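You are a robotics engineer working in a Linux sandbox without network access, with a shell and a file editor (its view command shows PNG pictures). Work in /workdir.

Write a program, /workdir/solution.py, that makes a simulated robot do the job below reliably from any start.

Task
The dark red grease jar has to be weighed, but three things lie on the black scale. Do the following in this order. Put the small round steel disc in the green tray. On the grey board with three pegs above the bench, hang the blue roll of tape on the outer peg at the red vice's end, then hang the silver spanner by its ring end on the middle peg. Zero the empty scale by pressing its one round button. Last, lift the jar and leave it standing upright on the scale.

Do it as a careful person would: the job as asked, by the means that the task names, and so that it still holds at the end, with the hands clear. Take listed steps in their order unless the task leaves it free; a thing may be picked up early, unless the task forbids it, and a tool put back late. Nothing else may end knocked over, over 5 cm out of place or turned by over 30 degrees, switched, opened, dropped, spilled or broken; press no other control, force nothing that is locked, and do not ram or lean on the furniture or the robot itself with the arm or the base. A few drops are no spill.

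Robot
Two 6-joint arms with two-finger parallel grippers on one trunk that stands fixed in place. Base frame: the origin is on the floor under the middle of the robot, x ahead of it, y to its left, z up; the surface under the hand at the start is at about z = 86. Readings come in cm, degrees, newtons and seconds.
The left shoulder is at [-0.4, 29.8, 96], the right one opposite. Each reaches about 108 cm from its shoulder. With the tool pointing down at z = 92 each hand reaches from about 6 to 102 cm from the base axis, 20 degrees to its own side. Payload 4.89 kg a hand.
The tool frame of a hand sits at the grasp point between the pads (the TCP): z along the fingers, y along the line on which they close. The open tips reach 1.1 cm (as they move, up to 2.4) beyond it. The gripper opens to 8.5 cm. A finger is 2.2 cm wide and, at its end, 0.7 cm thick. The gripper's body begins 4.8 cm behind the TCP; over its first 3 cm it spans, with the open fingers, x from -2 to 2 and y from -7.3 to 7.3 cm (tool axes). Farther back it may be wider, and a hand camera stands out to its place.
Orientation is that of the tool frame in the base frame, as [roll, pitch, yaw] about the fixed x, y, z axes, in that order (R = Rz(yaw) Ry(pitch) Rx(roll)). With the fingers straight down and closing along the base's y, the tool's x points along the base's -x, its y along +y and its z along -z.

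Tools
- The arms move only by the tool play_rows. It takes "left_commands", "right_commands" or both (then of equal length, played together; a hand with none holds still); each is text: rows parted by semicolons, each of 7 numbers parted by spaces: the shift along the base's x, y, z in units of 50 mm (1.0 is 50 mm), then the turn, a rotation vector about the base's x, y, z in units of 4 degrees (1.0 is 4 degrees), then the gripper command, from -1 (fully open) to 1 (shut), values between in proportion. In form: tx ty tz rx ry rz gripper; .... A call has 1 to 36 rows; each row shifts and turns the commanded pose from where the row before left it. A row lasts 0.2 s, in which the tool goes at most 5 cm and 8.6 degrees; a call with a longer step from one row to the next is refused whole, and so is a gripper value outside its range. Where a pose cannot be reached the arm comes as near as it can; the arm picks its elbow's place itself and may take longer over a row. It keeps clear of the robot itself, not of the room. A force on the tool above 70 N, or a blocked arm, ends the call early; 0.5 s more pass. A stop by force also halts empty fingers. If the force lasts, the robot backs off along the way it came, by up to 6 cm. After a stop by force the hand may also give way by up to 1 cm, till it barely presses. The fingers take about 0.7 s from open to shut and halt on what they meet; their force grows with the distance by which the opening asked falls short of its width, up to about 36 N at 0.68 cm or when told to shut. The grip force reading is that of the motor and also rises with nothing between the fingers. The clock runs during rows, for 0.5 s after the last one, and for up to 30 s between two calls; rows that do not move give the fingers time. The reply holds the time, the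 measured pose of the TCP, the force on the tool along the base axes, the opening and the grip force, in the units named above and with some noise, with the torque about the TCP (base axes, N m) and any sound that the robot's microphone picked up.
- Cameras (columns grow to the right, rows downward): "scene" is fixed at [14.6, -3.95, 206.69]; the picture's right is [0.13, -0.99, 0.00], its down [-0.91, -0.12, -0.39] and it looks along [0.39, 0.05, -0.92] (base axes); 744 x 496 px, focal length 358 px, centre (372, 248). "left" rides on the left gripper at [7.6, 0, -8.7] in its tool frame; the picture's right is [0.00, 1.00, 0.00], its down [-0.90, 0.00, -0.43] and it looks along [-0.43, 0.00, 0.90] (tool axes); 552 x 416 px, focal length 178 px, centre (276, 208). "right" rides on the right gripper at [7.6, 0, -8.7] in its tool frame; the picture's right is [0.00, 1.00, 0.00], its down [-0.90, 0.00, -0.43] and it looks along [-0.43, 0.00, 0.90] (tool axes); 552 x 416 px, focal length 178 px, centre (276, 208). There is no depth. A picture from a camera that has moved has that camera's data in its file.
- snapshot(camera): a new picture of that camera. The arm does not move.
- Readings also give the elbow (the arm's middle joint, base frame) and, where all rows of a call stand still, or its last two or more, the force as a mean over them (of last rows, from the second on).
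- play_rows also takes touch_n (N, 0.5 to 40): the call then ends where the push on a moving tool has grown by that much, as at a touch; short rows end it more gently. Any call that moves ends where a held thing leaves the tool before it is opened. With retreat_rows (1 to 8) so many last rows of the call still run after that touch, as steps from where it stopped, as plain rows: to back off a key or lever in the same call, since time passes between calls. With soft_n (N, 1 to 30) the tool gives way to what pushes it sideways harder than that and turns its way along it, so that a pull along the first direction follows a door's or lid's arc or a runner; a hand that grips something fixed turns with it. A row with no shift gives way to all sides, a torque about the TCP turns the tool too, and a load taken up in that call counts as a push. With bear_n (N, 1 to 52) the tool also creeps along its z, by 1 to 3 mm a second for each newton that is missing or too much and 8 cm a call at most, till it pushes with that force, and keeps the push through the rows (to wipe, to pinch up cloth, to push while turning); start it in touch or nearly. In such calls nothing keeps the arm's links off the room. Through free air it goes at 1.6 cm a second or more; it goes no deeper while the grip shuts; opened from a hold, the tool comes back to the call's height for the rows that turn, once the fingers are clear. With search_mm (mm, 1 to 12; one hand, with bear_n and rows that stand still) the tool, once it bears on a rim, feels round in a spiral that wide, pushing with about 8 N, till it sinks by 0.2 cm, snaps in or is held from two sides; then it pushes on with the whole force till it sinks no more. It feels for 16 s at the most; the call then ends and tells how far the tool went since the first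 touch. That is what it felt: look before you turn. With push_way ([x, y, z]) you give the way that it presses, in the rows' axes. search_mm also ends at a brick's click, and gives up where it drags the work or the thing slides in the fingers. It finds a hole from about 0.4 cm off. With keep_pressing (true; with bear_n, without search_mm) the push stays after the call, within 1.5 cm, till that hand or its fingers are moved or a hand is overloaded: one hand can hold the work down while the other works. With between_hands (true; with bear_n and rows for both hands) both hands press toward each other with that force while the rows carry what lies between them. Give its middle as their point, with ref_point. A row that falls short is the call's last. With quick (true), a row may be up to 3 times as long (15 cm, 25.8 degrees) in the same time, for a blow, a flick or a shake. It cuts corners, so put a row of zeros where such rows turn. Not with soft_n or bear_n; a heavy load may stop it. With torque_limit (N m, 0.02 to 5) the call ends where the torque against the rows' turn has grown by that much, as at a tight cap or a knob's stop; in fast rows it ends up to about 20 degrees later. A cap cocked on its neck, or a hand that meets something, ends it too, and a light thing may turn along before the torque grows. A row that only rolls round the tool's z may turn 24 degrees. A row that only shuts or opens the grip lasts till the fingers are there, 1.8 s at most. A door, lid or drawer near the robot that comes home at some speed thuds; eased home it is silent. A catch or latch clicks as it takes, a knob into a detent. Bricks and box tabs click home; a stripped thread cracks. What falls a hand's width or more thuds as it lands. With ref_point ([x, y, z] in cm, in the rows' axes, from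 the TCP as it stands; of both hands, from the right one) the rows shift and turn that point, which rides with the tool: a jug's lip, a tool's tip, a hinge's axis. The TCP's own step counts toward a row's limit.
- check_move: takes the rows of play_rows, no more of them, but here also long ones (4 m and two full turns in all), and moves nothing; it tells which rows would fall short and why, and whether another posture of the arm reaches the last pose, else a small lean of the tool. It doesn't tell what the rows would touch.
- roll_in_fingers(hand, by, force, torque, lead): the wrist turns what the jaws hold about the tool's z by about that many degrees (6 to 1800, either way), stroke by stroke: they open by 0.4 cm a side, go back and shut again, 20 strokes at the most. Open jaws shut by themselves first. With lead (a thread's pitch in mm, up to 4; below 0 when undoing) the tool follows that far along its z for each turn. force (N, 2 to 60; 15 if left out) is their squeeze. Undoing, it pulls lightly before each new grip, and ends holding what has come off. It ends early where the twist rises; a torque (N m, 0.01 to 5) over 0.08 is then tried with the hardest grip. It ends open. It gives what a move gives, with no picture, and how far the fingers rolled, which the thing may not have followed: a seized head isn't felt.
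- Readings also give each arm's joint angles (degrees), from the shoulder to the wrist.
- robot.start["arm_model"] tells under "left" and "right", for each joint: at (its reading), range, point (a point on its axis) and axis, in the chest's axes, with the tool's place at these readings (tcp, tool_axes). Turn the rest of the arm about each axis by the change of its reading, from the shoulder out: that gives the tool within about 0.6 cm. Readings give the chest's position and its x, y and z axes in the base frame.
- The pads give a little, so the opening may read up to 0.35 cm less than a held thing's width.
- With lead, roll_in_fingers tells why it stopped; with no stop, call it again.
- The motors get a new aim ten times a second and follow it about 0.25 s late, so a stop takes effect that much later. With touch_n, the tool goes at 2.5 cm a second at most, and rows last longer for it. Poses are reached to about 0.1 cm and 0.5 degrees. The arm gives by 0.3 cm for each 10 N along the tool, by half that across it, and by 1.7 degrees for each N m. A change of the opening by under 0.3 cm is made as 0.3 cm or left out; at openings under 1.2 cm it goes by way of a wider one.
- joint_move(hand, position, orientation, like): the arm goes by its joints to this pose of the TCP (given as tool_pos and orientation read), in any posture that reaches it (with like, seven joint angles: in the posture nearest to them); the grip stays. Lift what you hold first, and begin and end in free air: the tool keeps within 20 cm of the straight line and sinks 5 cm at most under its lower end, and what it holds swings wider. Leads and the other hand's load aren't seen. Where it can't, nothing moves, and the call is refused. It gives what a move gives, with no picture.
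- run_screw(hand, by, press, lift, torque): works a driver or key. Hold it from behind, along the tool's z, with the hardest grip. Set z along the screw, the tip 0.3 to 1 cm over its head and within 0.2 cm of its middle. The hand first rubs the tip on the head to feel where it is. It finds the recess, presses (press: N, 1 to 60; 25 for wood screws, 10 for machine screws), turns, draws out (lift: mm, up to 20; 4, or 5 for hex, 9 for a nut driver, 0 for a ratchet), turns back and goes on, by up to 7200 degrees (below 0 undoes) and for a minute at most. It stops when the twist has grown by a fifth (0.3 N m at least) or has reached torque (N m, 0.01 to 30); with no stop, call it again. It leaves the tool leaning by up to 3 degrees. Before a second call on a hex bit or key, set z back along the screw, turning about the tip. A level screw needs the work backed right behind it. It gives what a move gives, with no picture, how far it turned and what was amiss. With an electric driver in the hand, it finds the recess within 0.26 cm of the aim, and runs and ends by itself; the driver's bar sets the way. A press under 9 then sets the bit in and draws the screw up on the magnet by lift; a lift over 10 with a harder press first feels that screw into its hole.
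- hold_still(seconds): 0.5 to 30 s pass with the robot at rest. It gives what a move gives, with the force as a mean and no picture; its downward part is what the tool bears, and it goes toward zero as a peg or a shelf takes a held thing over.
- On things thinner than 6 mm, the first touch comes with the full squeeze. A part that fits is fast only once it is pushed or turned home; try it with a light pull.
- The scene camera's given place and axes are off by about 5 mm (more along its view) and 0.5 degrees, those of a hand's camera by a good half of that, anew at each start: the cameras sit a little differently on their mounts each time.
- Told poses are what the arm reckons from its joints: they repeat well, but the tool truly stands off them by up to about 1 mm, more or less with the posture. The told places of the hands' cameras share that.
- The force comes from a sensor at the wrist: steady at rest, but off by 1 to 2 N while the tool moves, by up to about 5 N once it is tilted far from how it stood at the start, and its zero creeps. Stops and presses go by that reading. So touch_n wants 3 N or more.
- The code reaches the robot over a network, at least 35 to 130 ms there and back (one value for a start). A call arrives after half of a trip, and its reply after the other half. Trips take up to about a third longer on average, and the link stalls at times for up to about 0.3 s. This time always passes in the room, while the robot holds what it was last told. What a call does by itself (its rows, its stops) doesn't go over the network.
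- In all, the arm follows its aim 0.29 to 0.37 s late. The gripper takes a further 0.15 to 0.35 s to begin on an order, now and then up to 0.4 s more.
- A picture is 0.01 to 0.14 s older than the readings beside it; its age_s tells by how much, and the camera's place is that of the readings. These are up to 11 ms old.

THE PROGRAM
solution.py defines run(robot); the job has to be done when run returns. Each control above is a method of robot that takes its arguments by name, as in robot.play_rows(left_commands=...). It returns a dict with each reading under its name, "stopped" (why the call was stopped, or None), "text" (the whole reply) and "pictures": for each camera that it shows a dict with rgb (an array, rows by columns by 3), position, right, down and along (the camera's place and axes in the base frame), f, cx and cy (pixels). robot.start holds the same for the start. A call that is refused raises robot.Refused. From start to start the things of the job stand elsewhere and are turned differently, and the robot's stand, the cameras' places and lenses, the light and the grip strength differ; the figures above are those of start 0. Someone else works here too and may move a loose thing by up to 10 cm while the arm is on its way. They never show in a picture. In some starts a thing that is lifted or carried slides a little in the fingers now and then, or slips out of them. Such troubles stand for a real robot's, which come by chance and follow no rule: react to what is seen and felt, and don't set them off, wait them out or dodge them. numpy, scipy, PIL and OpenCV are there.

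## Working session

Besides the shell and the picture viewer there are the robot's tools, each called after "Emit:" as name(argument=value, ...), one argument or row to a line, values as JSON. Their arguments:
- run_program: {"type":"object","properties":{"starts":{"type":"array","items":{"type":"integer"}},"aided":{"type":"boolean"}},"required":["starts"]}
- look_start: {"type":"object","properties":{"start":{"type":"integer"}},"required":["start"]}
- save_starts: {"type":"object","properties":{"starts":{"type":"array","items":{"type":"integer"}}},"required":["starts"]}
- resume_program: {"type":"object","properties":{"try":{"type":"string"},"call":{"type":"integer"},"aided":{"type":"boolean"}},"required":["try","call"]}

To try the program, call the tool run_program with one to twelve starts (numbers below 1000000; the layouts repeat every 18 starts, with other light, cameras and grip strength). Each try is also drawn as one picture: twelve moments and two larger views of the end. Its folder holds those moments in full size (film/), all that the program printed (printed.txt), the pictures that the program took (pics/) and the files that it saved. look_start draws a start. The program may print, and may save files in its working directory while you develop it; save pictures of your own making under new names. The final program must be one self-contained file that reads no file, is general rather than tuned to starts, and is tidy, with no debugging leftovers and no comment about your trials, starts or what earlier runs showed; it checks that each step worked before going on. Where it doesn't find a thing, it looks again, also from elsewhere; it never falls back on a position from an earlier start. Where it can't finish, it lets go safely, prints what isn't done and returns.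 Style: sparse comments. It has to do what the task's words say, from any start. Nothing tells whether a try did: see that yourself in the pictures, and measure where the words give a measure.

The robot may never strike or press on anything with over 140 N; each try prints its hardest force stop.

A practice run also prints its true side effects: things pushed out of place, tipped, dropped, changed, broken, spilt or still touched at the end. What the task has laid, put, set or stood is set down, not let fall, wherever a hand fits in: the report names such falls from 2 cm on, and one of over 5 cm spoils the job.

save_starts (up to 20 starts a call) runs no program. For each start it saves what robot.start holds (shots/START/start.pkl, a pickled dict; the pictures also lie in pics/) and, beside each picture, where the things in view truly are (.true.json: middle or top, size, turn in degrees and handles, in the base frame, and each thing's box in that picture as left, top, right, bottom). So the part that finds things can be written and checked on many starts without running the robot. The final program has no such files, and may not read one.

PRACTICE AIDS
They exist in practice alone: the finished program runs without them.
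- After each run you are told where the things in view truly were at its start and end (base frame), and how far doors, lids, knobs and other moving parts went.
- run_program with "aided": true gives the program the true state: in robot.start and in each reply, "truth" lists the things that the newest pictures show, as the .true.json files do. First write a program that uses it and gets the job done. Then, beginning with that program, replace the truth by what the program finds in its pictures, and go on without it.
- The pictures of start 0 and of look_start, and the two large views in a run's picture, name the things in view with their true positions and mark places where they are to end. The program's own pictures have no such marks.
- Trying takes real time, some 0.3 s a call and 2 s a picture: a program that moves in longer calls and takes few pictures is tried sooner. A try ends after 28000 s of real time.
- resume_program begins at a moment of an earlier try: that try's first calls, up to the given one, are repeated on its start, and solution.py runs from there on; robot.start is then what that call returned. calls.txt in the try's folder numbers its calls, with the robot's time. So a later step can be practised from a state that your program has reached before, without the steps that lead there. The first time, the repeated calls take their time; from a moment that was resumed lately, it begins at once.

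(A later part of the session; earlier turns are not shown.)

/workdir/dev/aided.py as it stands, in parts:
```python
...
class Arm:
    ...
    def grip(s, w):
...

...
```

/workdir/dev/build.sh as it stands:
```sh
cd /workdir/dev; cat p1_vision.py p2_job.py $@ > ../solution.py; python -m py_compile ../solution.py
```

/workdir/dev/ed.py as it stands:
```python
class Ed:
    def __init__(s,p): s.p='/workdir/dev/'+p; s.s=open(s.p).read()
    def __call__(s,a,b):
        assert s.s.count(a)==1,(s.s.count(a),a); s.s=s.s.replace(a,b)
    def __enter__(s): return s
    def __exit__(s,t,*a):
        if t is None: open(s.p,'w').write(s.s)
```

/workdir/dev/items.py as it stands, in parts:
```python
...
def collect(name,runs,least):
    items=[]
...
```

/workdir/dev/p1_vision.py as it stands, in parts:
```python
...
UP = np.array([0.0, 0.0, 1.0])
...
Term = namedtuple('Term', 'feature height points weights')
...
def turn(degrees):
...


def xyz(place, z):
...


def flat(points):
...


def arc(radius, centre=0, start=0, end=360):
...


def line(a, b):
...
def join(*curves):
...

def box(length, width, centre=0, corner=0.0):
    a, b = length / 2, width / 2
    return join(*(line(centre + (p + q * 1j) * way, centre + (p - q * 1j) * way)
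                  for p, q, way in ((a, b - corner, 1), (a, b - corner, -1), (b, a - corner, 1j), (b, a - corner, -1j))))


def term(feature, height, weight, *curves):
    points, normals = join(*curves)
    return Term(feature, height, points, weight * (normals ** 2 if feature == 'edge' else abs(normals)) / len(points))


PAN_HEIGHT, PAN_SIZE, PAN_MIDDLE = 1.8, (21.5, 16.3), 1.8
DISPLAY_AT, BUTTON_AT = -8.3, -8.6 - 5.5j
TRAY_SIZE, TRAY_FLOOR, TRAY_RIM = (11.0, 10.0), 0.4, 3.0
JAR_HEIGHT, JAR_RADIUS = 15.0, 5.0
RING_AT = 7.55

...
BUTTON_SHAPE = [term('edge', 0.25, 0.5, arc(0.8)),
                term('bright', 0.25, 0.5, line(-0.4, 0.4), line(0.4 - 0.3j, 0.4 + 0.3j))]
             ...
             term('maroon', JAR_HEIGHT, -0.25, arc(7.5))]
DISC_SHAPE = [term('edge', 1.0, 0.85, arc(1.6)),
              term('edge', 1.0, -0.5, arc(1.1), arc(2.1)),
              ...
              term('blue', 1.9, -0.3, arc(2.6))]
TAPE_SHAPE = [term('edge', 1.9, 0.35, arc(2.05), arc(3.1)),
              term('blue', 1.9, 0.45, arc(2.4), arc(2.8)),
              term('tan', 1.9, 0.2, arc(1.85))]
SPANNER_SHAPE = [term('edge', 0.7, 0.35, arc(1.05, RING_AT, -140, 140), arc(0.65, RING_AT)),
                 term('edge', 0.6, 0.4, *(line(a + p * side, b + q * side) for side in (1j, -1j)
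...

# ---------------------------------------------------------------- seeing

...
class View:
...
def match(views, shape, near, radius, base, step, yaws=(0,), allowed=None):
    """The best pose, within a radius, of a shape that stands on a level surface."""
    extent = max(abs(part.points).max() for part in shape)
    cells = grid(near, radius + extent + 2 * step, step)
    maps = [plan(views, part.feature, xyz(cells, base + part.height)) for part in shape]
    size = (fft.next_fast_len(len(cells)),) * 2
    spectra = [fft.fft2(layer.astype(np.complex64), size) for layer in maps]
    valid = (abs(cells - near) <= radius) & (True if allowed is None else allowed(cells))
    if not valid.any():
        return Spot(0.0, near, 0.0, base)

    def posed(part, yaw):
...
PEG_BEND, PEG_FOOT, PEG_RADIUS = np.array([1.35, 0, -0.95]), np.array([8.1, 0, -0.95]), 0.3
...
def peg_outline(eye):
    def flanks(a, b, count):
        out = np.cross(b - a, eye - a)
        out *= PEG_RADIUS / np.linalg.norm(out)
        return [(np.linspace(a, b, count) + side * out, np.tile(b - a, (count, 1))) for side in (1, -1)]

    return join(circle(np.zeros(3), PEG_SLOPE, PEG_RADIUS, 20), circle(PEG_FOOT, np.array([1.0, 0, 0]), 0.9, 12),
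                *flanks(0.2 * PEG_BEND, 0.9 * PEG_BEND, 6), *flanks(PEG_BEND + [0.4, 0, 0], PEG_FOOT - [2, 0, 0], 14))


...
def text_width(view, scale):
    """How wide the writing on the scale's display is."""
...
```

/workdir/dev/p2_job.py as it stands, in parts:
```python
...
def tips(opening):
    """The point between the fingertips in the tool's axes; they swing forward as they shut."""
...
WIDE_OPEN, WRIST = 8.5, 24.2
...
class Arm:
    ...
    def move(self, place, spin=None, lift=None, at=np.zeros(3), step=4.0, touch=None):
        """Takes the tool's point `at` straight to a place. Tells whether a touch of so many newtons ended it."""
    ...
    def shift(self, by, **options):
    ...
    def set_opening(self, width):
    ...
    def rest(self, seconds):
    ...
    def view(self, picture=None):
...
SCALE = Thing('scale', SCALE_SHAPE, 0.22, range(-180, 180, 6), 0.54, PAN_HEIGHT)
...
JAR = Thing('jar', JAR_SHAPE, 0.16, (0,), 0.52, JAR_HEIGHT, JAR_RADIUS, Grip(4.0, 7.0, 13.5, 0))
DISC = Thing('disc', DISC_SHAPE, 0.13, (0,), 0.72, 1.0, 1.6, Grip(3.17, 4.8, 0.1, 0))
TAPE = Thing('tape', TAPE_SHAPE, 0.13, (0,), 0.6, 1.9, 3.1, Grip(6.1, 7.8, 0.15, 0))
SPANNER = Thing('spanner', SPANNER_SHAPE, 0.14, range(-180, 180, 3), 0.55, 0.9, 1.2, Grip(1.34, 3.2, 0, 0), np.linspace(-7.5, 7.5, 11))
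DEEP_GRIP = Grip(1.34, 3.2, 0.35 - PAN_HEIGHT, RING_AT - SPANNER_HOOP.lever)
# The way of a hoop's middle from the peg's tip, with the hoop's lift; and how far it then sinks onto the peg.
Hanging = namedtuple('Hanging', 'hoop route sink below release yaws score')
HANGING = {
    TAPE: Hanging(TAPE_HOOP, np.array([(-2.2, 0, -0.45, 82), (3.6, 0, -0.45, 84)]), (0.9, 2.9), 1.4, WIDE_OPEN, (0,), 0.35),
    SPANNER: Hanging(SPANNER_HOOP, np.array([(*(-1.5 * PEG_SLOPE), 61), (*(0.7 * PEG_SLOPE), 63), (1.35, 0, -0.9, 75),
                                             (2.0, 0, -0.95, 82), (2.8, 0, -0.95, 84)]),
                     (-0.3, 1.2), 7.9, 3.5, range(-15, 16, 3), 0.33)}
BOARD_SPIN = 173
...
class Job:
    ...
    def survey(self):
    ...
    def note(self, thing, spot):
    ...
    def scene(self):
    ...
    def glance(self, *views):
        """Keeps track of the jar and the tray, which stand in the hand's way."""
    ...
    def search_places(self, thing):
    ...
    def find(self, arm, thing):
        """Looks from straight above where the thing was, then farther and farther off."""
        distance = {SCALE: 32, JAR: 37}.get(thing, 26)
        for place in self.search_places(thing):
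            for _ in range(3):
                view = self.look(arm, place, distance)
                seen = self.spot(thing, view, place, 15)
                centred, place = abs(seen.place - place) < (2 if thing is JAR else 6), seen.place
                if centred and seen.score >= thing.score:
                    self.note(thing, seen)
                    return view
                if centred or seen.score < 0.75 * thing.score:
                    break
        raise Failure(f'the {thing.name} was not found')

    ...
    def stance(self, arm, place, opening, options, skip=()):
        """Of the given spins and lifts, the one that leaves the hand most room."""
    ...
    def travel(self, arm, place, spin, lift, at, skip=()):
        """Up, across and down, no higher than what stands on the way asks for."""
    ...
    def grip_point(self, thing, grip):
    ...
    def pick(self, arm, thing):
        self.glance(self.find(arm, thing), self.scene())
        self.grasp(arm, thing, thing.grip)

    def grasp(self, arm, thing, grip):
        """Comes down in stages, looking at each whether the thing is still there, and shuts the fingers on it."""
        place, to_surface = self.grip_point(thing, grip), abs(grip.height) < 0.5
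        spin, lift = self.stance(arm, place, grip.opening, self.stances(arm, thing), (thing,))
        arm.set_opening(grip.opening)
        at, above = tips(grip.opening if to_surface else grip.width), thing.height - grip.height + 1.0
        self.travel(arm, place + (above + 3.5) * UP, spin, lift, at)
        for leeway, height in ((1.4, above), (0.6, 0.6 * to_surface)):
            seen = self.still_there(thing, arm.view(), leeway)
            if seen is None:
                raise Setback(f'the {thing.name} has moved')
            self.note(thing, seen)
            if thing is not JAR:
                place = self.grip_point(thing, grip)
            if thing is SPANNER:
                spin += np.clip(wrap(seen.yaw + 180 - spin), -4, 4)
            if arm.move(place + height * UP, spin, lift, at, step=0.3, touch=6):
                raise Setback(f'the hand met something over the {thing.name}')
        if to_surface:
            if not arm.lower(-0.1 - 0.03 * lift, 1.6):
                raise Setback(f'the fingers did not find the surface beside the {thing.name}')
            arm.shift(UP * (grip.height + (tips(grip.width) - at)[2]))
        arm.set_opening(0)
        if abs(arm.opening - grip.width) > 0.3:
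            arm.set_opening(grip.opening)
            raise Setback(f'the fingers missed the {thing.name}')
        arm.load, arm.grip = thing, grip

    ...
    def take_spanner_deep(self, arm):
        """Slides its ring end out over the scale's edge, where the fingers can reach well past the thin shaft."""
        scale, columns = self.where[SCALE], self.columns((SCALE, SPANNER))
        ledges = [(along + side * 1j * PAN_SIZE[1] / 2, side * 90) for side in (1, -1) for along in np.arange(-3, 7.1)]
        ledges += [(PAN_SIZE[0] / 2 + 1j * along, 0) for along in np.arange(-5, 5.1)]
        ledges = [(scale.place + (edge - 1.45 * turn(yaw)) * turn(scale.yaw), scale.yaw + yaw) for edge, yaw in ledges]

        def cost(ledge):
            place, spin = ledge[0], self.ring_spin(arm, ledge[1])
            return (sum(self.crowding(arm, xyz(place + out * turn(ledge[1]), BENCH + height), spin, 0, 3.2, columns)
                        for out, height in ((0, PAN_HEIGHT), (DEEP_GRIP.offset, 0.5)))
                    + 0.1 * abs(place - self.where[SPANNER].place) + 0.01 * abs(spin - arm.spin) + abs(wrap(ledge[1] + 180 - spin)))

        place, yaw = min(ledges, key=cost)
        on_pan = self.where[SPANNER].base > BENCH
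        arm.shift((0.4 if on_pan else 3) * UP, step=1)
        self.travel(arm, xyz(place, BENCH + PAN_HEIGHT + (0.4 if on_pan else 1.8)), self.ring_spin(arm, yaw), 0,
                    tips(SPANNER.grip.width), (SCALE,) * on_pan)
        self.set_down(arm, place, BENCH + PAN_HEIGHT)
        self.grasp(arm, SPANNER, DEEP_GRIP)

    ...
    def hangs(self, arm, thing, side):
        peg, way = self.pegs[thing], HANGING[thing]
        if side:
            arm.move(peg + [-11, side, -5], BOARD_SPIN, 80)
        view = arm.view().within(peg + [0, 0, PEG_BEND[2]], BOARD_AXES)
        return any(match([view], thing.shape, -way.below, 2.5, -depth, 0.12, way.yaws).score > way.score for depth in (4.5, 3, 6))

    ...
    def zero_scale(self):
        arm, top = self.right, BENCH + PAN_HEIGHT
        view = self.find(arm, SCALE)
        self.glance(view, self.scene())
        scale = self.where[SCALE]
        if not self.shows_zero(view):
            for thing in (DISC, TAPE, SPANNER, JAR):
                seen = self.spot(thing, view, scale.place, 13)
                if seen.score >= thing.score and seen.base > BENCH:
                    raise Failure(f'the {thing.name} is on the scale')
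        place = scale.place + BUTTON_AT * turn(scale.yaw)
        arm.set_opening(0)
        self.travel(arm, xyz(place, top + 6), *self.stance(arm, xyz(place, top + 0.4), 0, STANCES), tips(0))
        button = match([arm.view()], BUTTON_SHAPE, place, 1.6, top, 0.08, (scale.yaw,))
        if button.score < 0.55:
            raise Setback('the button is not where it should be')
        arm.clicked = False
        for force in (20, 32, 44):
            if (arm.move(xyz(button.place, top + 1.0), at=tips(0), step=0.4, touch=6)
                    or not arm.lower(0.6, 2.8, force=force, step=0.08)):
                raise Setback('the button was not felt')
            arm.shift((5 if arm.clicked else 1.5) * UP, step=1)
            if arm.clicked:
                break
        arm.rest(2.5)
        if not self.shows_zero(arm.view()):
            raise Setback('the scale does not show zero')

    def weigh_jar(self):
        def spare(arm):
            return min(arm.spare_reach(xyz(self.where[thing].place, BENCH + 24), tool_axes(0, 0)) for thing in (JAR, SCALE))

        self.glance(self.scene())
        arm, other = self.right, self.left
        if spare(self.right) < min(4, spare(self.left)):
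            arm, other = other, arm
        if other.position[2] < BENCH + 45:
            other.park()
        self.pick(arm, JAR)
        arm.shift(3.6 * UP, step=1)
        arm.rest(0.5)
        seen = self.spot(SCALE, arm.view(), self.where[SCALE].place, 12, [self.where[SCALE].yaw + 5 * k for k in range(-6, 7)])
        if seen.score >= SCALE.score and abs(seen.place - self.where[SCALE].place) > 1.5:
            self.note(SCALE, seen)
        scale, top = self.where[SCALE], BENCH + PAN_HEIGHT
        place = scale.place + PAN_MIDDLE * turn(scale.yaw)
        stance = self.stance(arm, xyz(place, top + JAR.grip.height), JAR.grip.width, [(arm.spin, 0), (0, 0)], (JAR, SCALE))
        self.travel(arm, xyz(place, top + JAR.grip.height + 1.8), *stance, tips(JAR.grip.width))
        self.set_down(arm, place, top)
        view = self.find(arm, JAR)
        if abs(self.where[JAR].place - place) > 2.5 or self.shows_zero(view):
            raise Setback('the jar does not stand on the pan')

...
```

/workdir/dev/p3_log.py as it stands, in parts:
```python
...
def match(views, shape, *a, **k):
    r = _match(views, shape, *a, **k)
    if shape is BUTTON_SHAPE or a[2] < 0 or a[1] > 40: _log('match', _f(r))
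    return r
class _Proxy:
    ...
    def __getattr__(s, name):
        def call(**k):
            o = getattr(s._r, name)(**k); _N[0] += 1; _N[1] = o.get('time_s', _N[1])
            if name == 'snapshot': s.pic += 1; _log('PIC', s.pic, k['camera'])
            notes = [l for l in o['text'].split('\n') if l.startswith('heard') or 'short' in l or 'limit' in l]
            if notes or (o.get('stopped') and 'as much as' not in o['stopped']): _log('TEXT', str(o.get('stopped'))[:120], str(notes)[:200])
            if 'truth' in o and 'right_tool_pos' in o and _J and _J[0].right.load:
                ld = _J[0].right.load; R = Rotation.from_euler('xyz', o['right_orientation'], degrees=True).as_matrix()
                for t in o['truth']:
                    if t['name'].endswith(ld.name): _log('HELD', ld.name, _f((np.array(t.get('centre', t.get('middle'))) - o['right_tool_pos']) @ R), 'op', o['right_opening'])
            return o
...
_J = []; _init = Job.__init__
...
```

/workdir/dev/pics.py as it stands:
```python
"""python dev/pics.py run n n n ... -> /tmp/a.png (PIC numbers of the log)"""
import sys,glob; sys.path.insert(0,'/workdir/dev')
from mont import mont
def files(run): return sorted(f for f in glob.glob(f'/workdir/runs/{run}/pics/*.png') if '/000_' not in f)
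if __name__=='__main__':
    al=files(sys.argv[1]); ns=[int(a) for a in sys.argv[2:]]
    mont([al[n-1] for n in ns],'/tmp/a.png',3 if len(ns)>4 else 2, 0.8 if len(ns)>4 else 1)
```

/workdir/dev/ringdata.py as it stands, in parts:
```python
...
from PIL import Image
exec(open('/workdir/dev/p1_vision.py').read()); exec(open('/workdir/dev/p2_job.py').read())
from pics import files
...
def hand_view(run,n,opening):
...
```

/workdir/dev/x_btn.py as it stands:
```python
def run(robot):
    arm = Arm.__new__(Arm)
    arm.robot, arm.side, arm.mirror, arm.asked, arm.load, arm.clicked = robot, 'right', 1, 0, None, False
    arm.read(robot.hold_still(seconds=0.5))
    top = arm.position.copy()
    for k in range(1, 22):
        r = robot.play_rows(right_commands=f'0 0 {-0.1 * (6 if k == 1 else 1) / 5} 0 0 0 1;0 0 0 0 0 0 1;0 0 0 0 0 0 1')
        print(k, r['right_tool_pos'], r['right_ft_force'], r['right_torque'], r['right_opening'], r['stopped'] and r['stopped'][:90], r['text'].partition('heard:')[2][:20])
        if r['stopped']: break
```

```bash
cd /workdir/dev && python - <<'E'
from ed import Ed
with Ed('p1_vision.py') as rep:
    s=rep.s
    a=s.index("DISC_SHAPE = ["); b=s.index("TAPE_SHAPE = [")
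    rep(s[a:b],'''CAP_SHAPE = [term('edge', JAR_HEIGHT, 1.0, arc(2.0))]
DISC_SHAPE = [term('edge', 1.0, 0.85, arc(1.56)),
              term('edge', 1.0, -0.5, arc(1.0), arc(2.2)),
              term('bright', 1.0, 0.25, arc(1.25), arc(0.8)),
              term('blue', 1.9, -0.3, arc(2.6))]
''')
    s=rep.s
    a=s.index("SPANNER_SHAPE = ["); b=s.index("# ---------------------------------------------------------------- seeing")
    rep(s[a:b],'''SHAFT = join(flanks(-5.3 + 0.84j, -1 + 0.66j), flanks(-1 + 0.66j, 6.1 + 0.62j))
JAW = join(arc(1.48, -7.35, 45, 120), arc(1.48, -7.35, -120, -45))
SPANNER_SHAPE = [term('edge', 0.65, 0.19, arc(1.1, RING_AT, -140, 140)),
                 term('edge', 0.65, 0.25, arc(0.66, RING_AT)),
                 term('edge', 0.65, 0.28, SHAFT),
                 term('edge', 0.65, 0.18, JAW),
                 term('edge', 0.65, 0.1, *(line(x - 0.4j, x + 0.4j) for x in range(-4, 6))),
                 term('grey', 0.65, 0.05, line(-6, 6)),
                 term('dark', 0.65, -0.15, line(-6, 6)),
                 term('bright', 0.65, 0.16, line(-6, 6), arc(0.95, -7.3, -120, 120)),
                 term('bright', 0.65, -0.1, flanks(-5 + 1.4j, 6 + 1.15j))]
HUNG_SPANNER_SHAPE = [term('edge', 0.65, 0.3, arc(1.05, RING_AT, -140, 140), arc(0.66, RING_AT)),
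                      term('edge', 0.65, 0.45, SHAFT),
                      term('edge', 0.65, 0.15, JAW),
                      term('grey', 0.65, 0.1, line(-6, 6))]


''')
    rep("RING_AT = 7.55","RING_AT = 7.5")
    rep('''def box(length''','''def flanks(a, b):
    return join(line(a, b), line(np.conj(a), np.conj(b)))


def box(length''')
    rep('''    return Term(feature, height, points, weight * (normals ** 2 if feature == 'edge' else abs(normals)) / len(points))
''','''    return Term(feature, height, points, weight * (normals ** 2 if feature == 'edge' else abs(normals)) / len(points))


def merged(shape):
    layers = dict.fromkeys(part[:2] for part in shape)
    return [Term(*layer, *join(*(part[2:] for part in shape if part[:2] == layer))) for layer in layers]
''')
    rep('''    extent = max(abs(part.points).max() for part in shape)
''','''    shape = merged(shape)
    extent = max(abs(part.points).max() for part in shape)
''')
    rep('''    def flanks(a, b, count):''','''    def sides(a, b, count):''')
    rep('''*flanks(0.2 * PEG_BEND, 0.9 * PEG_BEND, 6), *flanks(PEG_BEND''','''*sides(0.2 * PEG_BEND, 0.9 * PEG_BEND, 6), *sides(PEG_BEND''')
with Ed('p2_job.py') as rep:
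    rep("DISC_SHAPE, 0.13, (0,), 0.72","DISC_SHAPE, 0.19, (0,), 0.73")
    rep("SPANNER_SHAPE, 0.14, range(-180, 180, 3), 0.55","SPANNER_SHAPE, 0.15, range(-180, 180, 3), 0.54")
    rep("'hoop route sink below release yaws score'","'hoop route sink release shape below yaws score'")
    rep("(0.9, 2.9), 1.4, WIDE_OPEN, (0,), 0.35),","\n                  (0.9, 2.9), WIDE_OPEN, TAPE_SHAPE, 1.4, (0,), 0.35),")
    rep("84)]), \n","84)]),\n")
    rep("(-0.3, 1.2), 7.9, 3.5, range(-15, 16, 3), 0.33)}","(-0.3, 1.2), 3.5, HUNG_SPANNER_SHAPE, 7.9, range(-15, 16, 3), 0.3)}")
    rep("match([view], thing.shape, -way.below","match([view], way.shape, -way.below")
    rep('''        for place in self.search_places(thing):
            for _ in range(3):
''','''        for place in self.search_places(thing):
            needed = thing.score
            for _ in range(3):
''')
    rep('''                if centred and seen.score >= thing.score:
                    self.note(thing, seen)
                    return view
                if centred or seen.score < 0.75 * thing.score:
                    break
''','''                if centred and seen.score >= needed:
                    self.note(thing, seen)
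                    return view
                if centred or seen.score < 0.75 * thing.score:
                    break
                needed = thing.score * (0.88 if seen.score >= thing.score else 1)
''')
    rep('''        self.glance(self.find(arm, thing), self.scene())
        self.grasp(arm, thing, thing.grip)

    def grasp(self, arm, thing, grip):
''','''        view = self.find(arm, thing)
        place = self.cap_point(view) if thing is JAR else self.grip_point(thing, thing.grip)
        self.glance(view, self.scene())
        self.grasp(arm, thing, thing.grip, place)

    def cap_point(self, view):
        """A jar that leans on something has its cap off its middle, and higher."""
        jar = self.where[JAR]
        cap = match([view], CAP_SHAPE, jar.place, 2.5, jar.base, JAR.pixel)
        lean = abs(cap.place - jar.place)
        if cap.score < 0.5 or lean < 0.5:
            return self.grip_point(JAR, JAR.grip)
        return xyz(cap.place, jar.base + JAR.grip.height + min(0.7 * lean, 1))

    def grasp(self, arm, thing, grip, place):
''')
    rep("        place, to_surface = self.grip_point(thing, grip), abs(grip.height) < 0.5\n","        to_surface = abs(grip.height) < 0.5\n")
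    rep("        self.grasp(arm, SPANNER, DEEP_GRIP)","        self.grasp(arm, SPANNER, DEEP_GRIP, self.grip_point(SPANNER, DEEP_GRIP))")
    rep("        if abs(arm.opening - grip.width) > 0.3:","        if not -0.3 < arm.opening - grip.width < 0.5:")
    rep("for force in (20, 32, 44):","for force in (6, 12, 20, 32)[min(self.setbacks, 2):]:")
with Ed('p3_log.py') as rep:
    rep("if shape is BUTTON_SHAPE or","if shape is BUTTON_SHAPE or shape is CAP_SHAPE or")
E
cat > /tmp/t6.py <<'E'
import sys; sys.path.insert(0,'/workdir/dev')
from items import *
out=[]
for it in collect('jar',['009','012','013','014','015'],0.6):
    run,pic,op,kind,sc,pl,yaw,base=it
    if kind!='spot': continue
    a,v=hand_view(run,pic,op)
    if abs(flat(v.origin)-pl)>2.5: continue
    c=match([v],CAP_SHAPE,pl,2.5,base,0.16); out.append((round(abs(c.place-pl),2),round(c.score,2),run,pic))
print(len(out),sorted(out)[-14:],sorted(o[1] for o in out)[:8])
E
python /tmp/t6.py; cd ..; python dev/pics.py 015_start44 15 16 17 18 19 20;  sed -n '/disc slipped/,/grasp right disc/p' runs/015_start44/log.txt | grep -E "PIC|disc" | cut -c1-100
```

```text
76 [(np.float64(0.03), np.float64(0.8), '015_start42', 54), (np.float64(0.03), np.float64(0.81), '015_start43', 45), (np.float64(0.03), np.float64(0.82), '015_start42', 49), (np.float64(0.03), np.float64(0.83), '015_start42', 59), (np.float64(0.03), np.float64(0.84), '012_start31', 39), (np.float64(0.03), np.float64(0.85), '013_start38', 40), (np.float64(0.04), np.float64(0.71), '015_start40', 51), (np.float64(0.04), np.float64(0.79), '015_start48', 41), (np.float64(0.05), np.float64(0.81), '015_start44', 57), (np.float64(0.06), np.float64(0.83), '015_start44', 72), (np.float64(0.07), np.float64(0.81), '015_start44', 62), (np.float64(0.08), np.float64(0.82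), '015_start44', 67), (np.float64(0.08), np.float64(0.82), '015_start44', 77), (np.float64(0.88), np.float64(0.8), '015_start44', 56)] [np.float64(0.62), np.float64(0.64), np.float64(0.64), np.float64(0.67), np.float64(0.67), np.float64(0.69), np.float64(0.7), np.float64(0.71)]
 43  63.1 move RAISED Slip('the disc slipped out of the fingers')
 48  68.0 PIC 14 right
 48  68.0 spot disc -> [0.85 (73.60 -12.94) 0 86.00] 
 48  68.0 note disc [0.85 (73.60 -12.94) 0 86.00] -> None 
 49  68.0 PIC 15 scene
 52  72.2 PIC 16 right
 52  72.2 still_there disc -> [0.89 (73.51 -12.96) 0 86.00] 
 52  72.2 note disc [0.89 (73.51 -12.96) 0 86.00] -> None 
 54  75.4 PIC 17 right
 54  75.4 still_there disc -> None 
 54  75.4 grasp RAISED Setback('the disc has moved')
 58  80.6 PIC 18 right
 58  80.6 spot disc -> [0.89 (74.47 -19.46) 0 86.00] 
 60  81.8 PIC 19 right
 60  81.8 spot disc -> [0.93 (74.51 -19.43) 0 86.00] 
 60  81.8 note disc [0.93 (74.51 -19.43) 0 86.00] -> None 
 61  81.8 PIC 20 scene
 64  84.9 PIC 21 right
 64  84.9 still_there disc -> [0.81 (74.49 -19.54) 0 86.00] 
 64  84.9 note disc [0.81 (74.49 -19.54) 0 86.00] -> None 
 66  88.0 PIC 22 right
 66  88.0 still_there disc -> [0.93 (74.49 -19.53) 0 86.00] 
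 66  88.0 note disc [0.93 (74.49 -19.53) 0 86.00] -> None 
 70  94.6 grasp right disc -> None 
```

View /tmp/a.png

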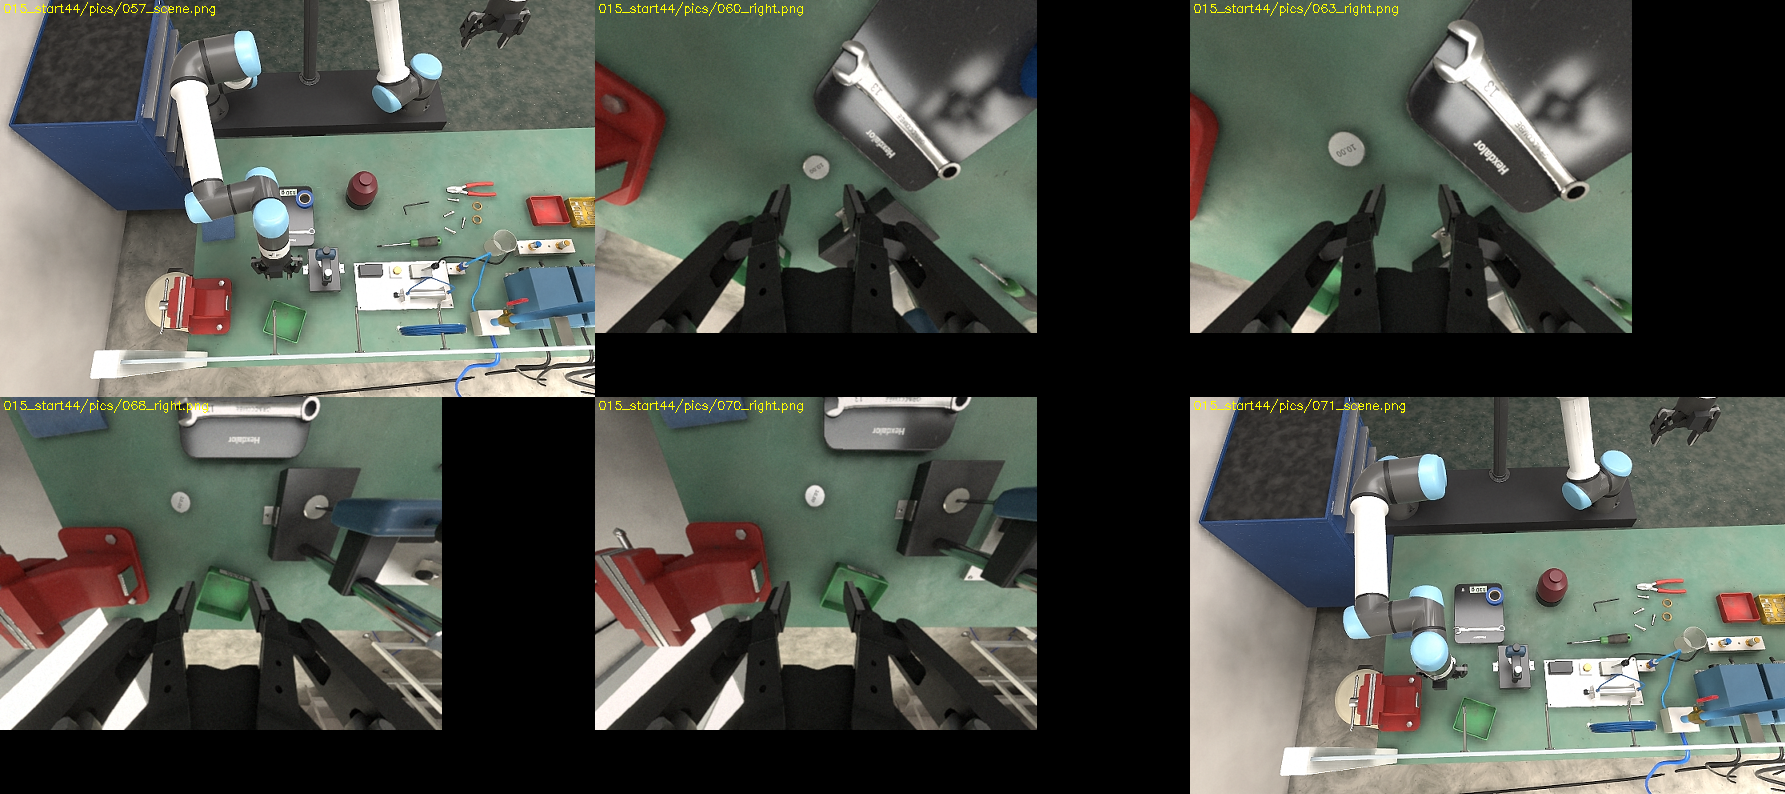

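```bash
cd /workdir && cat > /tmp/t6.py <<'E'
import sys; sys.path.insert(0,'/workdir/dev')
from items import *
its=[]
for it in collect('jar',['009','012','013','014','015'],0.6):
    run,pic,op,kind,sc,pl,yaw,base=it
    if kind!='spot': continue
    a,v=hand_view(run,pic,op)
    if abs(flat(v.origin)-pl)<2: its.append((it,v))
for r in(4.5,4.7,4.9,5.1):
    sh=[term('edge',8.5,0.5,arc(r)),term('maroon',8.5,0.5,arc(r-.4)),term('maroon',8.5,-0.5,arc(r+.4))]
    out=[]
    for it,v in its:
        c=match([v],sh,it[5],3,it[7],0.16); out.append((round(abs(c.place-it[5]),2),round(c.score,2),it[0][4:],it[1],np.round(it[5]-c.place,1)))
    out.sort(key=lambda o:o[0]); print(r,np.median([o[1] for o in out]),min(o[1] for o in out),[tuple(map(str,o)) for o in out[-8:]])
E
python /tmp/t6.py
```

```text
4.5 0.6 0.42 [('0.77', '0.43', 'start37', '45', '(0.7-0.3j)'), ('0.78', '0.57', 'start44', '57', '(0.2+0.8j)'), ('0.79', '0.45', 'start21', '44', '(-0.7+0.4j)'), ('0.8', '0.46', 'start18', '44', '(-0.8+0j)'), ('0.8', '0.44', 'start25', '43', '(-0.8+0.1j)'), ('0.85', '0.55', 'start44', '62', '(0.2+0.8j)'), ('0.86', '0.56', 'start44', '67', '(0.1+0.9j)'), ('0.91', '0.46', 'start27', '48', '(-0.9+0.1j)')]
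4.7 0.81 0.57 [('0.21', '0.66', 'start27', '48', '(-0.2+0j)'), ('0.21', '0.88', 'start39', '57', '(0.2-0.1j)'), ('0.26', '0.79', 'start18', '39', '(0.3-0j)'), ('0.51', '0.79', 'start44', '72', '(0.1+0.5j)'), ('0.54', '0.78', 'start44', '77', '(0.1+0.5j)'), ('0.77', '0.77', 'start44', '57', '0.8j'), ('0.79', '0.77', 'start44', '67', '(0.1+0.8j)'), ('0.8', '0.75', 'start44', '62', '(0.2+0.8j)')]
4.9 0.87 0.72 [('0.18', '0.93', 'start18', '39', '(0.2-0j)'), ('0.19', '0.8', 'start21', '44', '(-0.2+0j)'), ('0.2', '0.81', 'start27', '48', '(-0.2+0j)'), ('0.7', '0.74', 'start44', '72', '0.7j'), ('0.72', '0.75', 'start44', '77', '0.7j'), ('0.9', '0.74', 'start44', '67', '0.9j'), ('0.96', '0.72', 'start44', '57', '(-0+1j)'), ('0.99', '0.72', 'start44', '62', '(0.1+1j)')]
5.1 0.74 0.46 [('0.38', '0.52', 'start32', '38', '(-0.3-0.2j)'), ('0.46', '0.54', 'start40', '46', '(-0.5-0j)'), ('0.59', '0.46', 'start42', '54', '(-0.6-0j)'), ('1.1', '0.8', 'start44', '77', '(-0+1.1j)'), ('1.18', '0.77', 'start44', '72', '(-0+1.2j)'), ('1.5', '0.75', 'start44', '67', '(-0.1+1.5j)'), ('1.51', '0.77', 'start44', '62', '(-0+1.5j)'), ('1.59', '0.74', 'start44', '57', '(-0.1+1.6j)')]
```

```bash
cd /workdir/dev && python - <<'E'
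from ed import Ed
with Ed('p1_vision.py') as rep:
    rep("CAP_SHAPE = [term('edge', JAR_HEIGHT, 1.0, arc(2.0))]\n","""BELLY_SHAPE = [term('edge', 8.5, 0.5, arc(4.87)),
               term('maroon', 8.5, 0.5, arc(4.47)),
               term('maroon', 8.5, -0.5, arc(5.27))]
""")
with Ed('p2_job.py') as rep:
    s=rep.s
    a=s.index("        view = self.find(arm, thing)\n        place = self.cap_point"); b=s.index('        """Comes down in stages')
    rep(s[a:b],'''        view = self.find(arm, thing)
        self.glance(view, self.scene())
        spot, grip, stances = self.where[thing], thing.grip, self.stances(arm, thing)
        lean = spot.place - match([view], BELLY_SHAPE, spot.place, 2.5, spot.base, JAR.pixel).place if thing is JAR else 0
        if abs(lean) > 0.45:
            # With one side up on an edge, the jar's cap stands higher and is taken across the lean.
            grip = grip._replace(height=grip.height + min(abs(lean), 1.1))
            stances = [(np.angle(lean ** 2, deg=True) / 2, 0)]
        self.grasp(arm, thing, grip, stances)

    def grasp(self, arm, thing, grip, stances):
''')
    rep("        to_surface = abs(grip.height) < 0.5\n","        place, to_surface = self.grip_point(thing, grip), abs(grip.height) < 0.5\n")
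    rep("spin, lift = self.stance(arm, place, grip.opening, self.stances(arm, thing), (thing,))","spin, lift = self.stance(arm, place, grip.opening, stances, (thing,))")
    rep("DEEP_GRIP, self.grip_point(SPANNER, DEEP_GRIP))","DEEP_GRIP, self.stances(arm, SPANNER))")
    rep("        arm.shift(3.6 * UP, step=1)\n        arm.rest(0.5)\n","        arm.shift(3.6 * UP, step=1)\n")
with Ed('p3_log.py') as rep:
    rep("CAP_SHAPE","BELLY_SHAPE")
E
cd ..; sh dev/build.sh p3_log.py
```

```text
(no output)
```

Emit:
run_program(
  starts=[41,44,40,43],
  aided=true,
)

```text
start 41: the program ran to its end; ended at 297 s after 183 calls; force stops 0; side effects: none; picture: runs/017_start41/film.png
truly, at the start (base frame, cm): steel setting disc middle [30.7, -19.4, 88.3], turned -22.0 degrees; green pass tray middle [62.8, -17.0, 87.5], turned -108.0 degrees; insulating tape middle [29.3, -10.7, 88.7], turned 95.0 degrees; right peg top [98.0, -17.0, 132.3], turned -90.0 degrees; spanner middle [42.6, -13.5, 88.2], turned 75.0 degrees; middle peg top [98.0, -1.0, 132.3], turned -90.0 degrees; parts scale tare button middle [26.7, -20.5, 87.9], slid to -0.0 (shut 0.0, open 0.2); grease jar middle [52.5, 5.5, 93.5], turned -28.0 degrees; parts scale pan top [37.1, -15.0, 87.8], turned -90.0 degrees
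truly, at the end (base frame, cm): steel setting disc middle [63.3, -17.0, 86.9], turned -1.0 degrees; green pass tray middle [62.8, -17.0, 87.5], turned -108.0 degrees; insulating tape middle [97.2, -17.0, 130.6], turned -89.0 degrees; right peg top [98.0, -17.0, 132.3], turned -90.0 degrees; spanner middle [96.7, -1.0, 124.1], turned 165.0 degrees; middle peg top [98.0, -1.0, 132.3], turned -90.0 degrees; parts scale tare button middle [26.7, -20.5, 87.9], slid to -0.0 (shut 0.0, open 0.2); grease jar middle [37.1, -15.4, 95.3], turned -28.0 degrees; parts scale pan top [37.1, -15.0, 87.8], turned -90.0 degrees
truly, parts that move: parts scale tare button slides from 0 (shut) to 2 (open) mm: -0 at the start, -0 to 1.2 on the way, -0 at the end; gauge plunger slides from 0 (shut) to 40 (open) mm: -0 at the start, -0 to -0 on the way, -0 at the end; hand valve lever turns from -20 (shut) to 20 (open) degrees: -20 at the start, -20 to -20 on the way, -20 at the end; throttle knob turns from -90 (shut) to 90 (open) degrees: 90 at the start, 90 to 90 on the way, 90 at the end; test cylinder rod slides from 0 (shut) to 60 (open) mm: 0 at the start, 0 to 0 on the way, 0 at the end; red air valve lever turns from 90 (shut) to 0 (open) degrees: 0 at the start, 0 to 0 on the way, 0 at the end; vice jaw slides from 0 (shut) to 80 (open) mm: -0 at the start, -0 to -0 on the way, -0 at the end; vice screw bar turns from 0 (shut) to 200 (open) degrees: -0 at the start, -0 to -0 on the way, -0 at the end
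Done.
sim 297 s, cpu 9 s

start 44: the program ran to its end; ended at 292 s after 194 calls; force stops 0; side effects: none; picture: runs/017_start44/film.png
truly, at the start (base frame, cm): steel setting disc middle [54.9, -14.1, 88.3], turned -12.0 degrees; green pass tray middle [92.5, -11.8, 87.5], turned -110.0 degrees; insulating tape middle [52.5, -4.3, 88.7], turned -16.0 degrees; right peg top [98.0, -12.0, 132.3], turned -90.0 degrees; spanner middle [64.1, -10.0, 88.2], turned -90.0 degrees; middle peg top [98.0, 4.0, 132.3], turned -90.0 degrees; parts scale tare button middle [49.2, -15.5, 87.9], slid to -0.0 (shut 0.0, open 0.2); grease jar middle [51.1, 15.2, 93.5], turned -14.0 degrees; parts scale pan top [59.6, -10.0, 87.8], turned -90.0 degrees
truly, at the end (base frame, cm): steel setting disc middle [91.9, -11.7, 86.9], turned -14.0 degrees; green pass tray middle [92.5, -11.9, 87.5], turned -110.0 degrees; insulating tape middle [97.5, -12.0, 130.6], turned 92.0 degrees; right peg top [98.0, -12.0, 132.3], turned -90.0 degrees; spanner middle [96.4, 4.0, 124.1], turned 159.0 degrees; middle peg top [98.0, 4.0, 132.3], turned -90.0 degrees; parts scale tare button middle [49.2, -15.5, 87.9], slid to -0.0 (shut 0.0, open 0.2); grease jar middle [59.6, -9.8, 95.3], turned -13.0 degrees; parts scale pan top [59.6, -10.0, 87.8], turned -90.0 degrees
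truly, parts that move: parts scale tare button slides from 0 (shut) to 2 (open) mm: -0 at the start, -0 to 1.5 on the way, -0 at the end; gauge plunger slides from 0 (shut) to 40 (open) mm: -0 at the start, -0 to -0 on the way, -0 at the end; hand valve lever turns from -20 (shut) to 20 (open) degrees: -20 at the start, -20 to -20 on the way, -20 at the end; throttle knob turns from -90 (shut) to 90 (open) degrees: 90 at the start, 90 to 90 on the way, 90 at the end; test cylinder rod slides from 0 (shut) to 60 (open) mm: 0 at the start, 0 to 0 on the way, 0 at the end; vice jaw slides from 0 (shut) to 80 (open) mm: -0 at the start, -0 to -0 on the way, -0 at the end; vice screw bar turns from 0 (shut) to 200 (open) degrees: -0 at the start, -0 to -0 on the way, -0 at the end
Trying again: the spanner has moved.
Done.
sim 292 s, cpu 11 s

start 40: the program ran to its end; ended at 290 s after 191 calls; force stops 0; side effects: none; picture: runs/017_start40/film.png
truly, at the start (base frame, cm): steel setting disc middle [38.5, -13.5, 88.3], turned -2.0 degrees; green pass tray middle [83.3, -20.1, 87.5], turned -103.0 degrees; insulating tape middle [38.2, -4.3, 88.7], turned -8.0 degrees; right peg top [93.0, -12.0, 132.3], turned -90.0 degrees; spanner middle [48.0, -10.0, 88.2], turned -90.0 degrees; middle peg top [93.0, 4.0, 132.3], turned -90.0 degrees; parts scale tare button middle [33.1, -15.5, 87.9], slid to -0.0 (shut 0.0, open 0.2); grease jar middle [37.9, 7.5, 93.5], turned 0.0 degrees; parts scale pan top [43.5, -10.0, 87.8], turned -90.0 degrees
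truly, at the end (base frame, cm): steel setting disc middle [83.4, -20.0, 86.9], turned -2.0 degrees; green pass tray middle [83.3, -20.1, 87.5], turned -103.0 degrees; insulating tape middle [92.3, -12.0, 130.6], turned 91.0 degrees; right peg top [93.0, -12.0, 132.3], turned -90.0 degrees; spanner middle [91.4, 3.9, 124.1], turned -156.0 degrees; middle peg top [93.0, 4.0, 132.3], turned -90.0 degrees; parts scale tare button middle [33.1, -15.5, 87.9], slid to -0.0 (shut 0.0, open 0.2); grease jar middle [43.4, -9.9, 95.3], turned 0.0 degrees; parts scale pan top [43.5, -10.0, 87.8], turned -90.0 degrees
truly, parts that move: parts scale tare button slides from 0 (shut) to 2 (open) mm: -0 at the start, -0 to 1.6 on the way, -0 at the end; gauge plunger slides from 0 (shut) to 40 (open) mm: -0 at the start, -0 to -0 on the way, -0 at the end; hand valve lever turns from -20 (shut) to 20 (open) degrees: -20 at the start, -20 to -20 on the way, -20 at the end; throttle knob turns from -90 (shut) to 90 (open) degrees: 90 at the start, 90 to 90 on the way, 90 at the end; test cylinder rod slides from 0 (shut) to 60 (open) mm: 0 at the start, 0 to 0 on the way, 0 at the end; red air valve lever turns from 90 (shut) to 0 (open) degrees: 0 at the start, 0 to 0 on the way, 0 at the end; vice jaw slides from 0 (shut) to 80 (open) mm: -0 at the start, -0 to -0 on the way, -0 at the end; vice screw bar turns from 0 (shut) to 200 (open) degrees: -0 at the start, -0 to -0 on the way, -0 at the end
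Trying again: the disc has moved.
Done.
sim 290 s, cpu 10 s

start 43: the program ran to its end; ended at 281 s after 180 calls; force stops 0; side effects: none; picture: runs/017_start43/film.png
truly, at the start (base frame, cm): steel setting disc middle [31.4, -17.8, 88.3], turned -159.0 degrees; green pass tray middle [57.4, -17.4, 87.5], turned 133.0 degrees; insulating tape middle [30.6, -11.0, 88.7], turned -90.0 degrees; right peg top [93.0, -17.0, 132.3], turned -90.0 degrees; spanner middle [39.1, -16.5, 88.2], turned 103.0 degrees; middle peg top [93.0, -1.0, 132.3], turned -90.0 degrees; parts scale tare button middle [23.7, -20.5, 87.9], slid to -0.0 (shut 0.0, open 0.2); grease jar middle [37.0, 1.0, 93.5], turned 82.0 degrees; parts scale pan top [34.1, -15.0, 87.8], turned -90.0 degrees
truly, at the end (base frame, cm): steel setting disc middle [57.4, -17.7, 86.9], turned -80.0 degrees; green pass tray middle [57.4, -17.4, 87.5], turned 133.0 degrees; insulating tape middle [92.3, -17.0, 130.6], turned 90.0 degrees; right peg top [93.0, -17.0, 132.3], turned -90.0 degrees; spanner middle [91.7, -1.0, 124.1], turned 163.0 degrees; middle peg top [93.0, -1.0, 132.3], turned -90.0 degrees; parts scale tare button middle [23.7, -20.5, 87.9], slid to -0.0 (shut 0.0, open 0.2); grease jar middle [33.9, -14.9, 95.3], turned 82.0 degrees; parts scale pan top [34.1, -15.0, 87.8], turned -90.0 degrees
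truly, parts that move: parts scale tare button slides from 0 (shut) to 2 (open) mm: -0 at the start, -0 to 1.5 on the way, -0 at the end; gauge plunger slides from 0 (shut) to 40 (open) mm: -0 at the start, -0 to -0 on the way, -0 at the end; hand valve lever turns from -20 (shut) to 20 (open) degrees: -20 at the start, -20 to -20 on the way, -20 at the end; throttle knob turns from -90 (shut) to 90 (open) degrees: 90 at the start, 90 to 90 on the way, 90 at the end; test cylinder rod slides from 0 (shut) to 60 (open) mm: 0 at the start, 0 to 0 on the way, 0 at the end; vice jaw slides from 0 (shut) to 80 (open) mm: -0 at the start, -0 to -0 on the way, -0 at the end; vice screw bar turns from 0 (shut) to 200 (open) degrees: -0 at the start, -0 to -0 on the way, -0 at the end
Done.
sim 281 s, cpu 10 s
```

```bash
cd /workdir && cat > dev/x_resume.py <<'E'


def _fresh(robot):
    r = dict(robot._r.hold_still(seconds=0.5))
    r['pictures'] = {c: robot._r.snapshot(camera=c)['pictures'][c] for c in ('scene', 'left', 'right')}
    robot.start = r
    return Job(robot)
def _setup(robot):
    global _LOG
    _LOG = open('log.txt', 'w'); robot = _Proxy(robot)
    job = _fresh(robot); job.right.asked = 8.4; job.right.set_opening(8.5)
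    job.right.shift(UP * max(0, 125 - job.right.position[2])); job.right.move([33.5, -19.5, 139.3], 0, 0)
    _J.clear(); job = _fresh(robot); job.survey()
    return job
E
cat > dev/x_a.py <<'E'
def run(robot):
    job = _setup(robot); arm = job.right
    job.find(arm, SCALE); scale = job.where[SCALE]; top = 87.8
    place = scale.place + BUTTON_AT * turn(scale.yaw); arm.set_opening(0)
    job.travel(arm, xyz(place, top + 6), 0, 0, tips(0))
    b = match([arm.view()], BUTTON_SHAPE, place, 1.6, top, 0.08, (scale.yaw,))
    arm.move(xyz(b.place, top + 0.45), at=tips(0), step=0.4, touch=6)
    for k in range(12):
        r = robot.play_rows(right_commands=f'0 0 {-0.035 / 5} 0 0 0 1;0 0 0 0 0 0 1')
        s = robot.snapshot(camera='right'); t = [t for t in s['truth'] if 'button' in t['name']]
        print(k, r['right_tool_pos'][2], r['right_ft_force'][2], r['text'].partition('heard:')[2][:7], text_width(arm.view(s['pictures']['right']), scale), {a: b for a, b in t[0].items() if 'sli' in a or 'pos' in a} if t else None)
    arm.shift(5 * UP); arm.rest(1); print(text_width(arm.view(), scale))
E
sh dev/build.sh p3_log.py x_resume.py x_a.py; grep -B1 -A3 "t6 -> True" runs/017_start41/log.txt | grep -v HELD | cut -c1-140
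```

```text
155 249.9 TEXT stopped in row 16 (right hand): the force on the tool changed by as much as was asked; the commanded pose now lies on th ['he
155 249.9 move [27.04 -20.68 88.34] t6 -> True pos [27.06 -20.71 90.32] sp 0 li 0 F [ 0.  -0.1  2.9] op 0.00
155 249.9 lower 0.60 2.80 -> True 
156 251.9 move [27.06 -20.71 95.32] -> False pos [27.00 -20.70 95.16] sp 0 li 0 F [-0.1  0.2  0. ] op 0.00
158 255.1 PIC 40 right
```

Emit:
resume_program(
  try="017_start41",
  call=1,
  aided=true,
)

```text
start 41: the program ran to its end; ended at 78 s after 69 calls; force stops 0; side effects: none; picture: runs/018_start41/film.png
truly, at the start (base frame, cm): steel setting disc middle [30.7, -19.4, 88.3], turned -22.0 degrees; green pass tray middle [62.8, -17.0, 87.5], turned -108.0 degrees; insulating tape middle [29.3, -10.7, 88.7], turned 95.0 degrees; right peg top [98.0, -17.0, 132.3], turned -90.0 degrees; spanner middle [42.6, -13.5, 88.2], turned 75.0 degrees; middle peg top [98.0, -1.0, 132.3], turned -90.0 degrees; parts scale tare button middle [26.7, -20.5, 87.9], slid to -0.0 (shut 0.0, open 0.2); grease jar middle [52.5, 5.5, 93.5], turned -28.0 degrees; parts scale pan top [37.1, -15.0, 87.8], turned -90.0 degrees
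truly, at the end (base frame, cm): steel setting disc middle [30.7, -19.4, 88.3], turned -22.0 degrees; green pass tray middle [62.8, -17.0, 87.5], turned -108.0 degrees; insulating tape middle [29.3, -10.7, 88.7], turned 95.0 degrees; right peg top [98.0, -17.0, 132.3], turned -90.0 degrees; spanner middle [42.6, -13.5, 88.2], turned 75.0 degrees; middle peg top [98.0, -1.0, 132.3], turned -90.0 degrees; parts scale tare button middle [26.7, -20.5, 87.9], slid to -0.0 (shut 0.0, open 0.2); grease jar middle [52.5, 5.5, 93.5], turned -28.0 degrees; parts scale pan top [37.1, -15.0, 87.8], turned -90.0 degrees; parts scale middle [35.3, -15.0, 86.9], turned -90.0 degrees; blue rag middle [59.9, -39.5, 86.3], its own corners [[54.0, -34.5, 86.1], [53.9, -35.1, 86.3], [54.1, -35.1, 86.5], [54.4, -34.6, 86.6]], 27% lying open
truly, parts that move: parts scale tare button slides from 0 (shut) to 2 (open) mm: -0 at the start, -0 to 2 on the way, -0 at the end; gauge plunger slides from 0 (shut) to 40 (open) mm: -0 at the start, -0 to -0 on the way, -0 at the end; hand valve lever turns from -20 (shut) to 20 (open) degrees: -20 at the start, -20 to -20 on the way, -20 at the end; throttle knob turns from -90 (shut) to 90 (open) degrees: 90 at the start, 90 to 90 on the way, 90 at the end; test cylinder rod slides from 0 (shut) to 60 (open) mm: 0 at the start, 0 to 0 on the way, 0 at the end; red air valve lever turns from 90 (shut) to 0 (open) degrees: 0 at the start, 0 to 0 on the way, 0 at the end; vice jaw slides from 0 (shut) to 80 (open) mm: -0 at the start, -0 to -0 on the way, -0 at the end
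0 90.58 0.6  5.15 {}
1 90.48 0.3  5.1000000000000005 {}
2 90.49 0.2  5.1000000000000005 {}
3 90.49 0.3  5.1000000000000005 {}
4 90.43 1.7  5.15 {}
5 90.42 1.7  5.15 {}
6 90.38 2.4  5.1000000000000005 {}
7 90.38 2.2  4.95 {}
8 90.35 2.9  click 5.1000000000000005 {}
9 90.33 3.0  5.1000000000000005 {}
10 90.31 3.3  5.1000000000000005 {}
11 90.24 4.7  5.1000000000000005 {}
4.050000000000001
```

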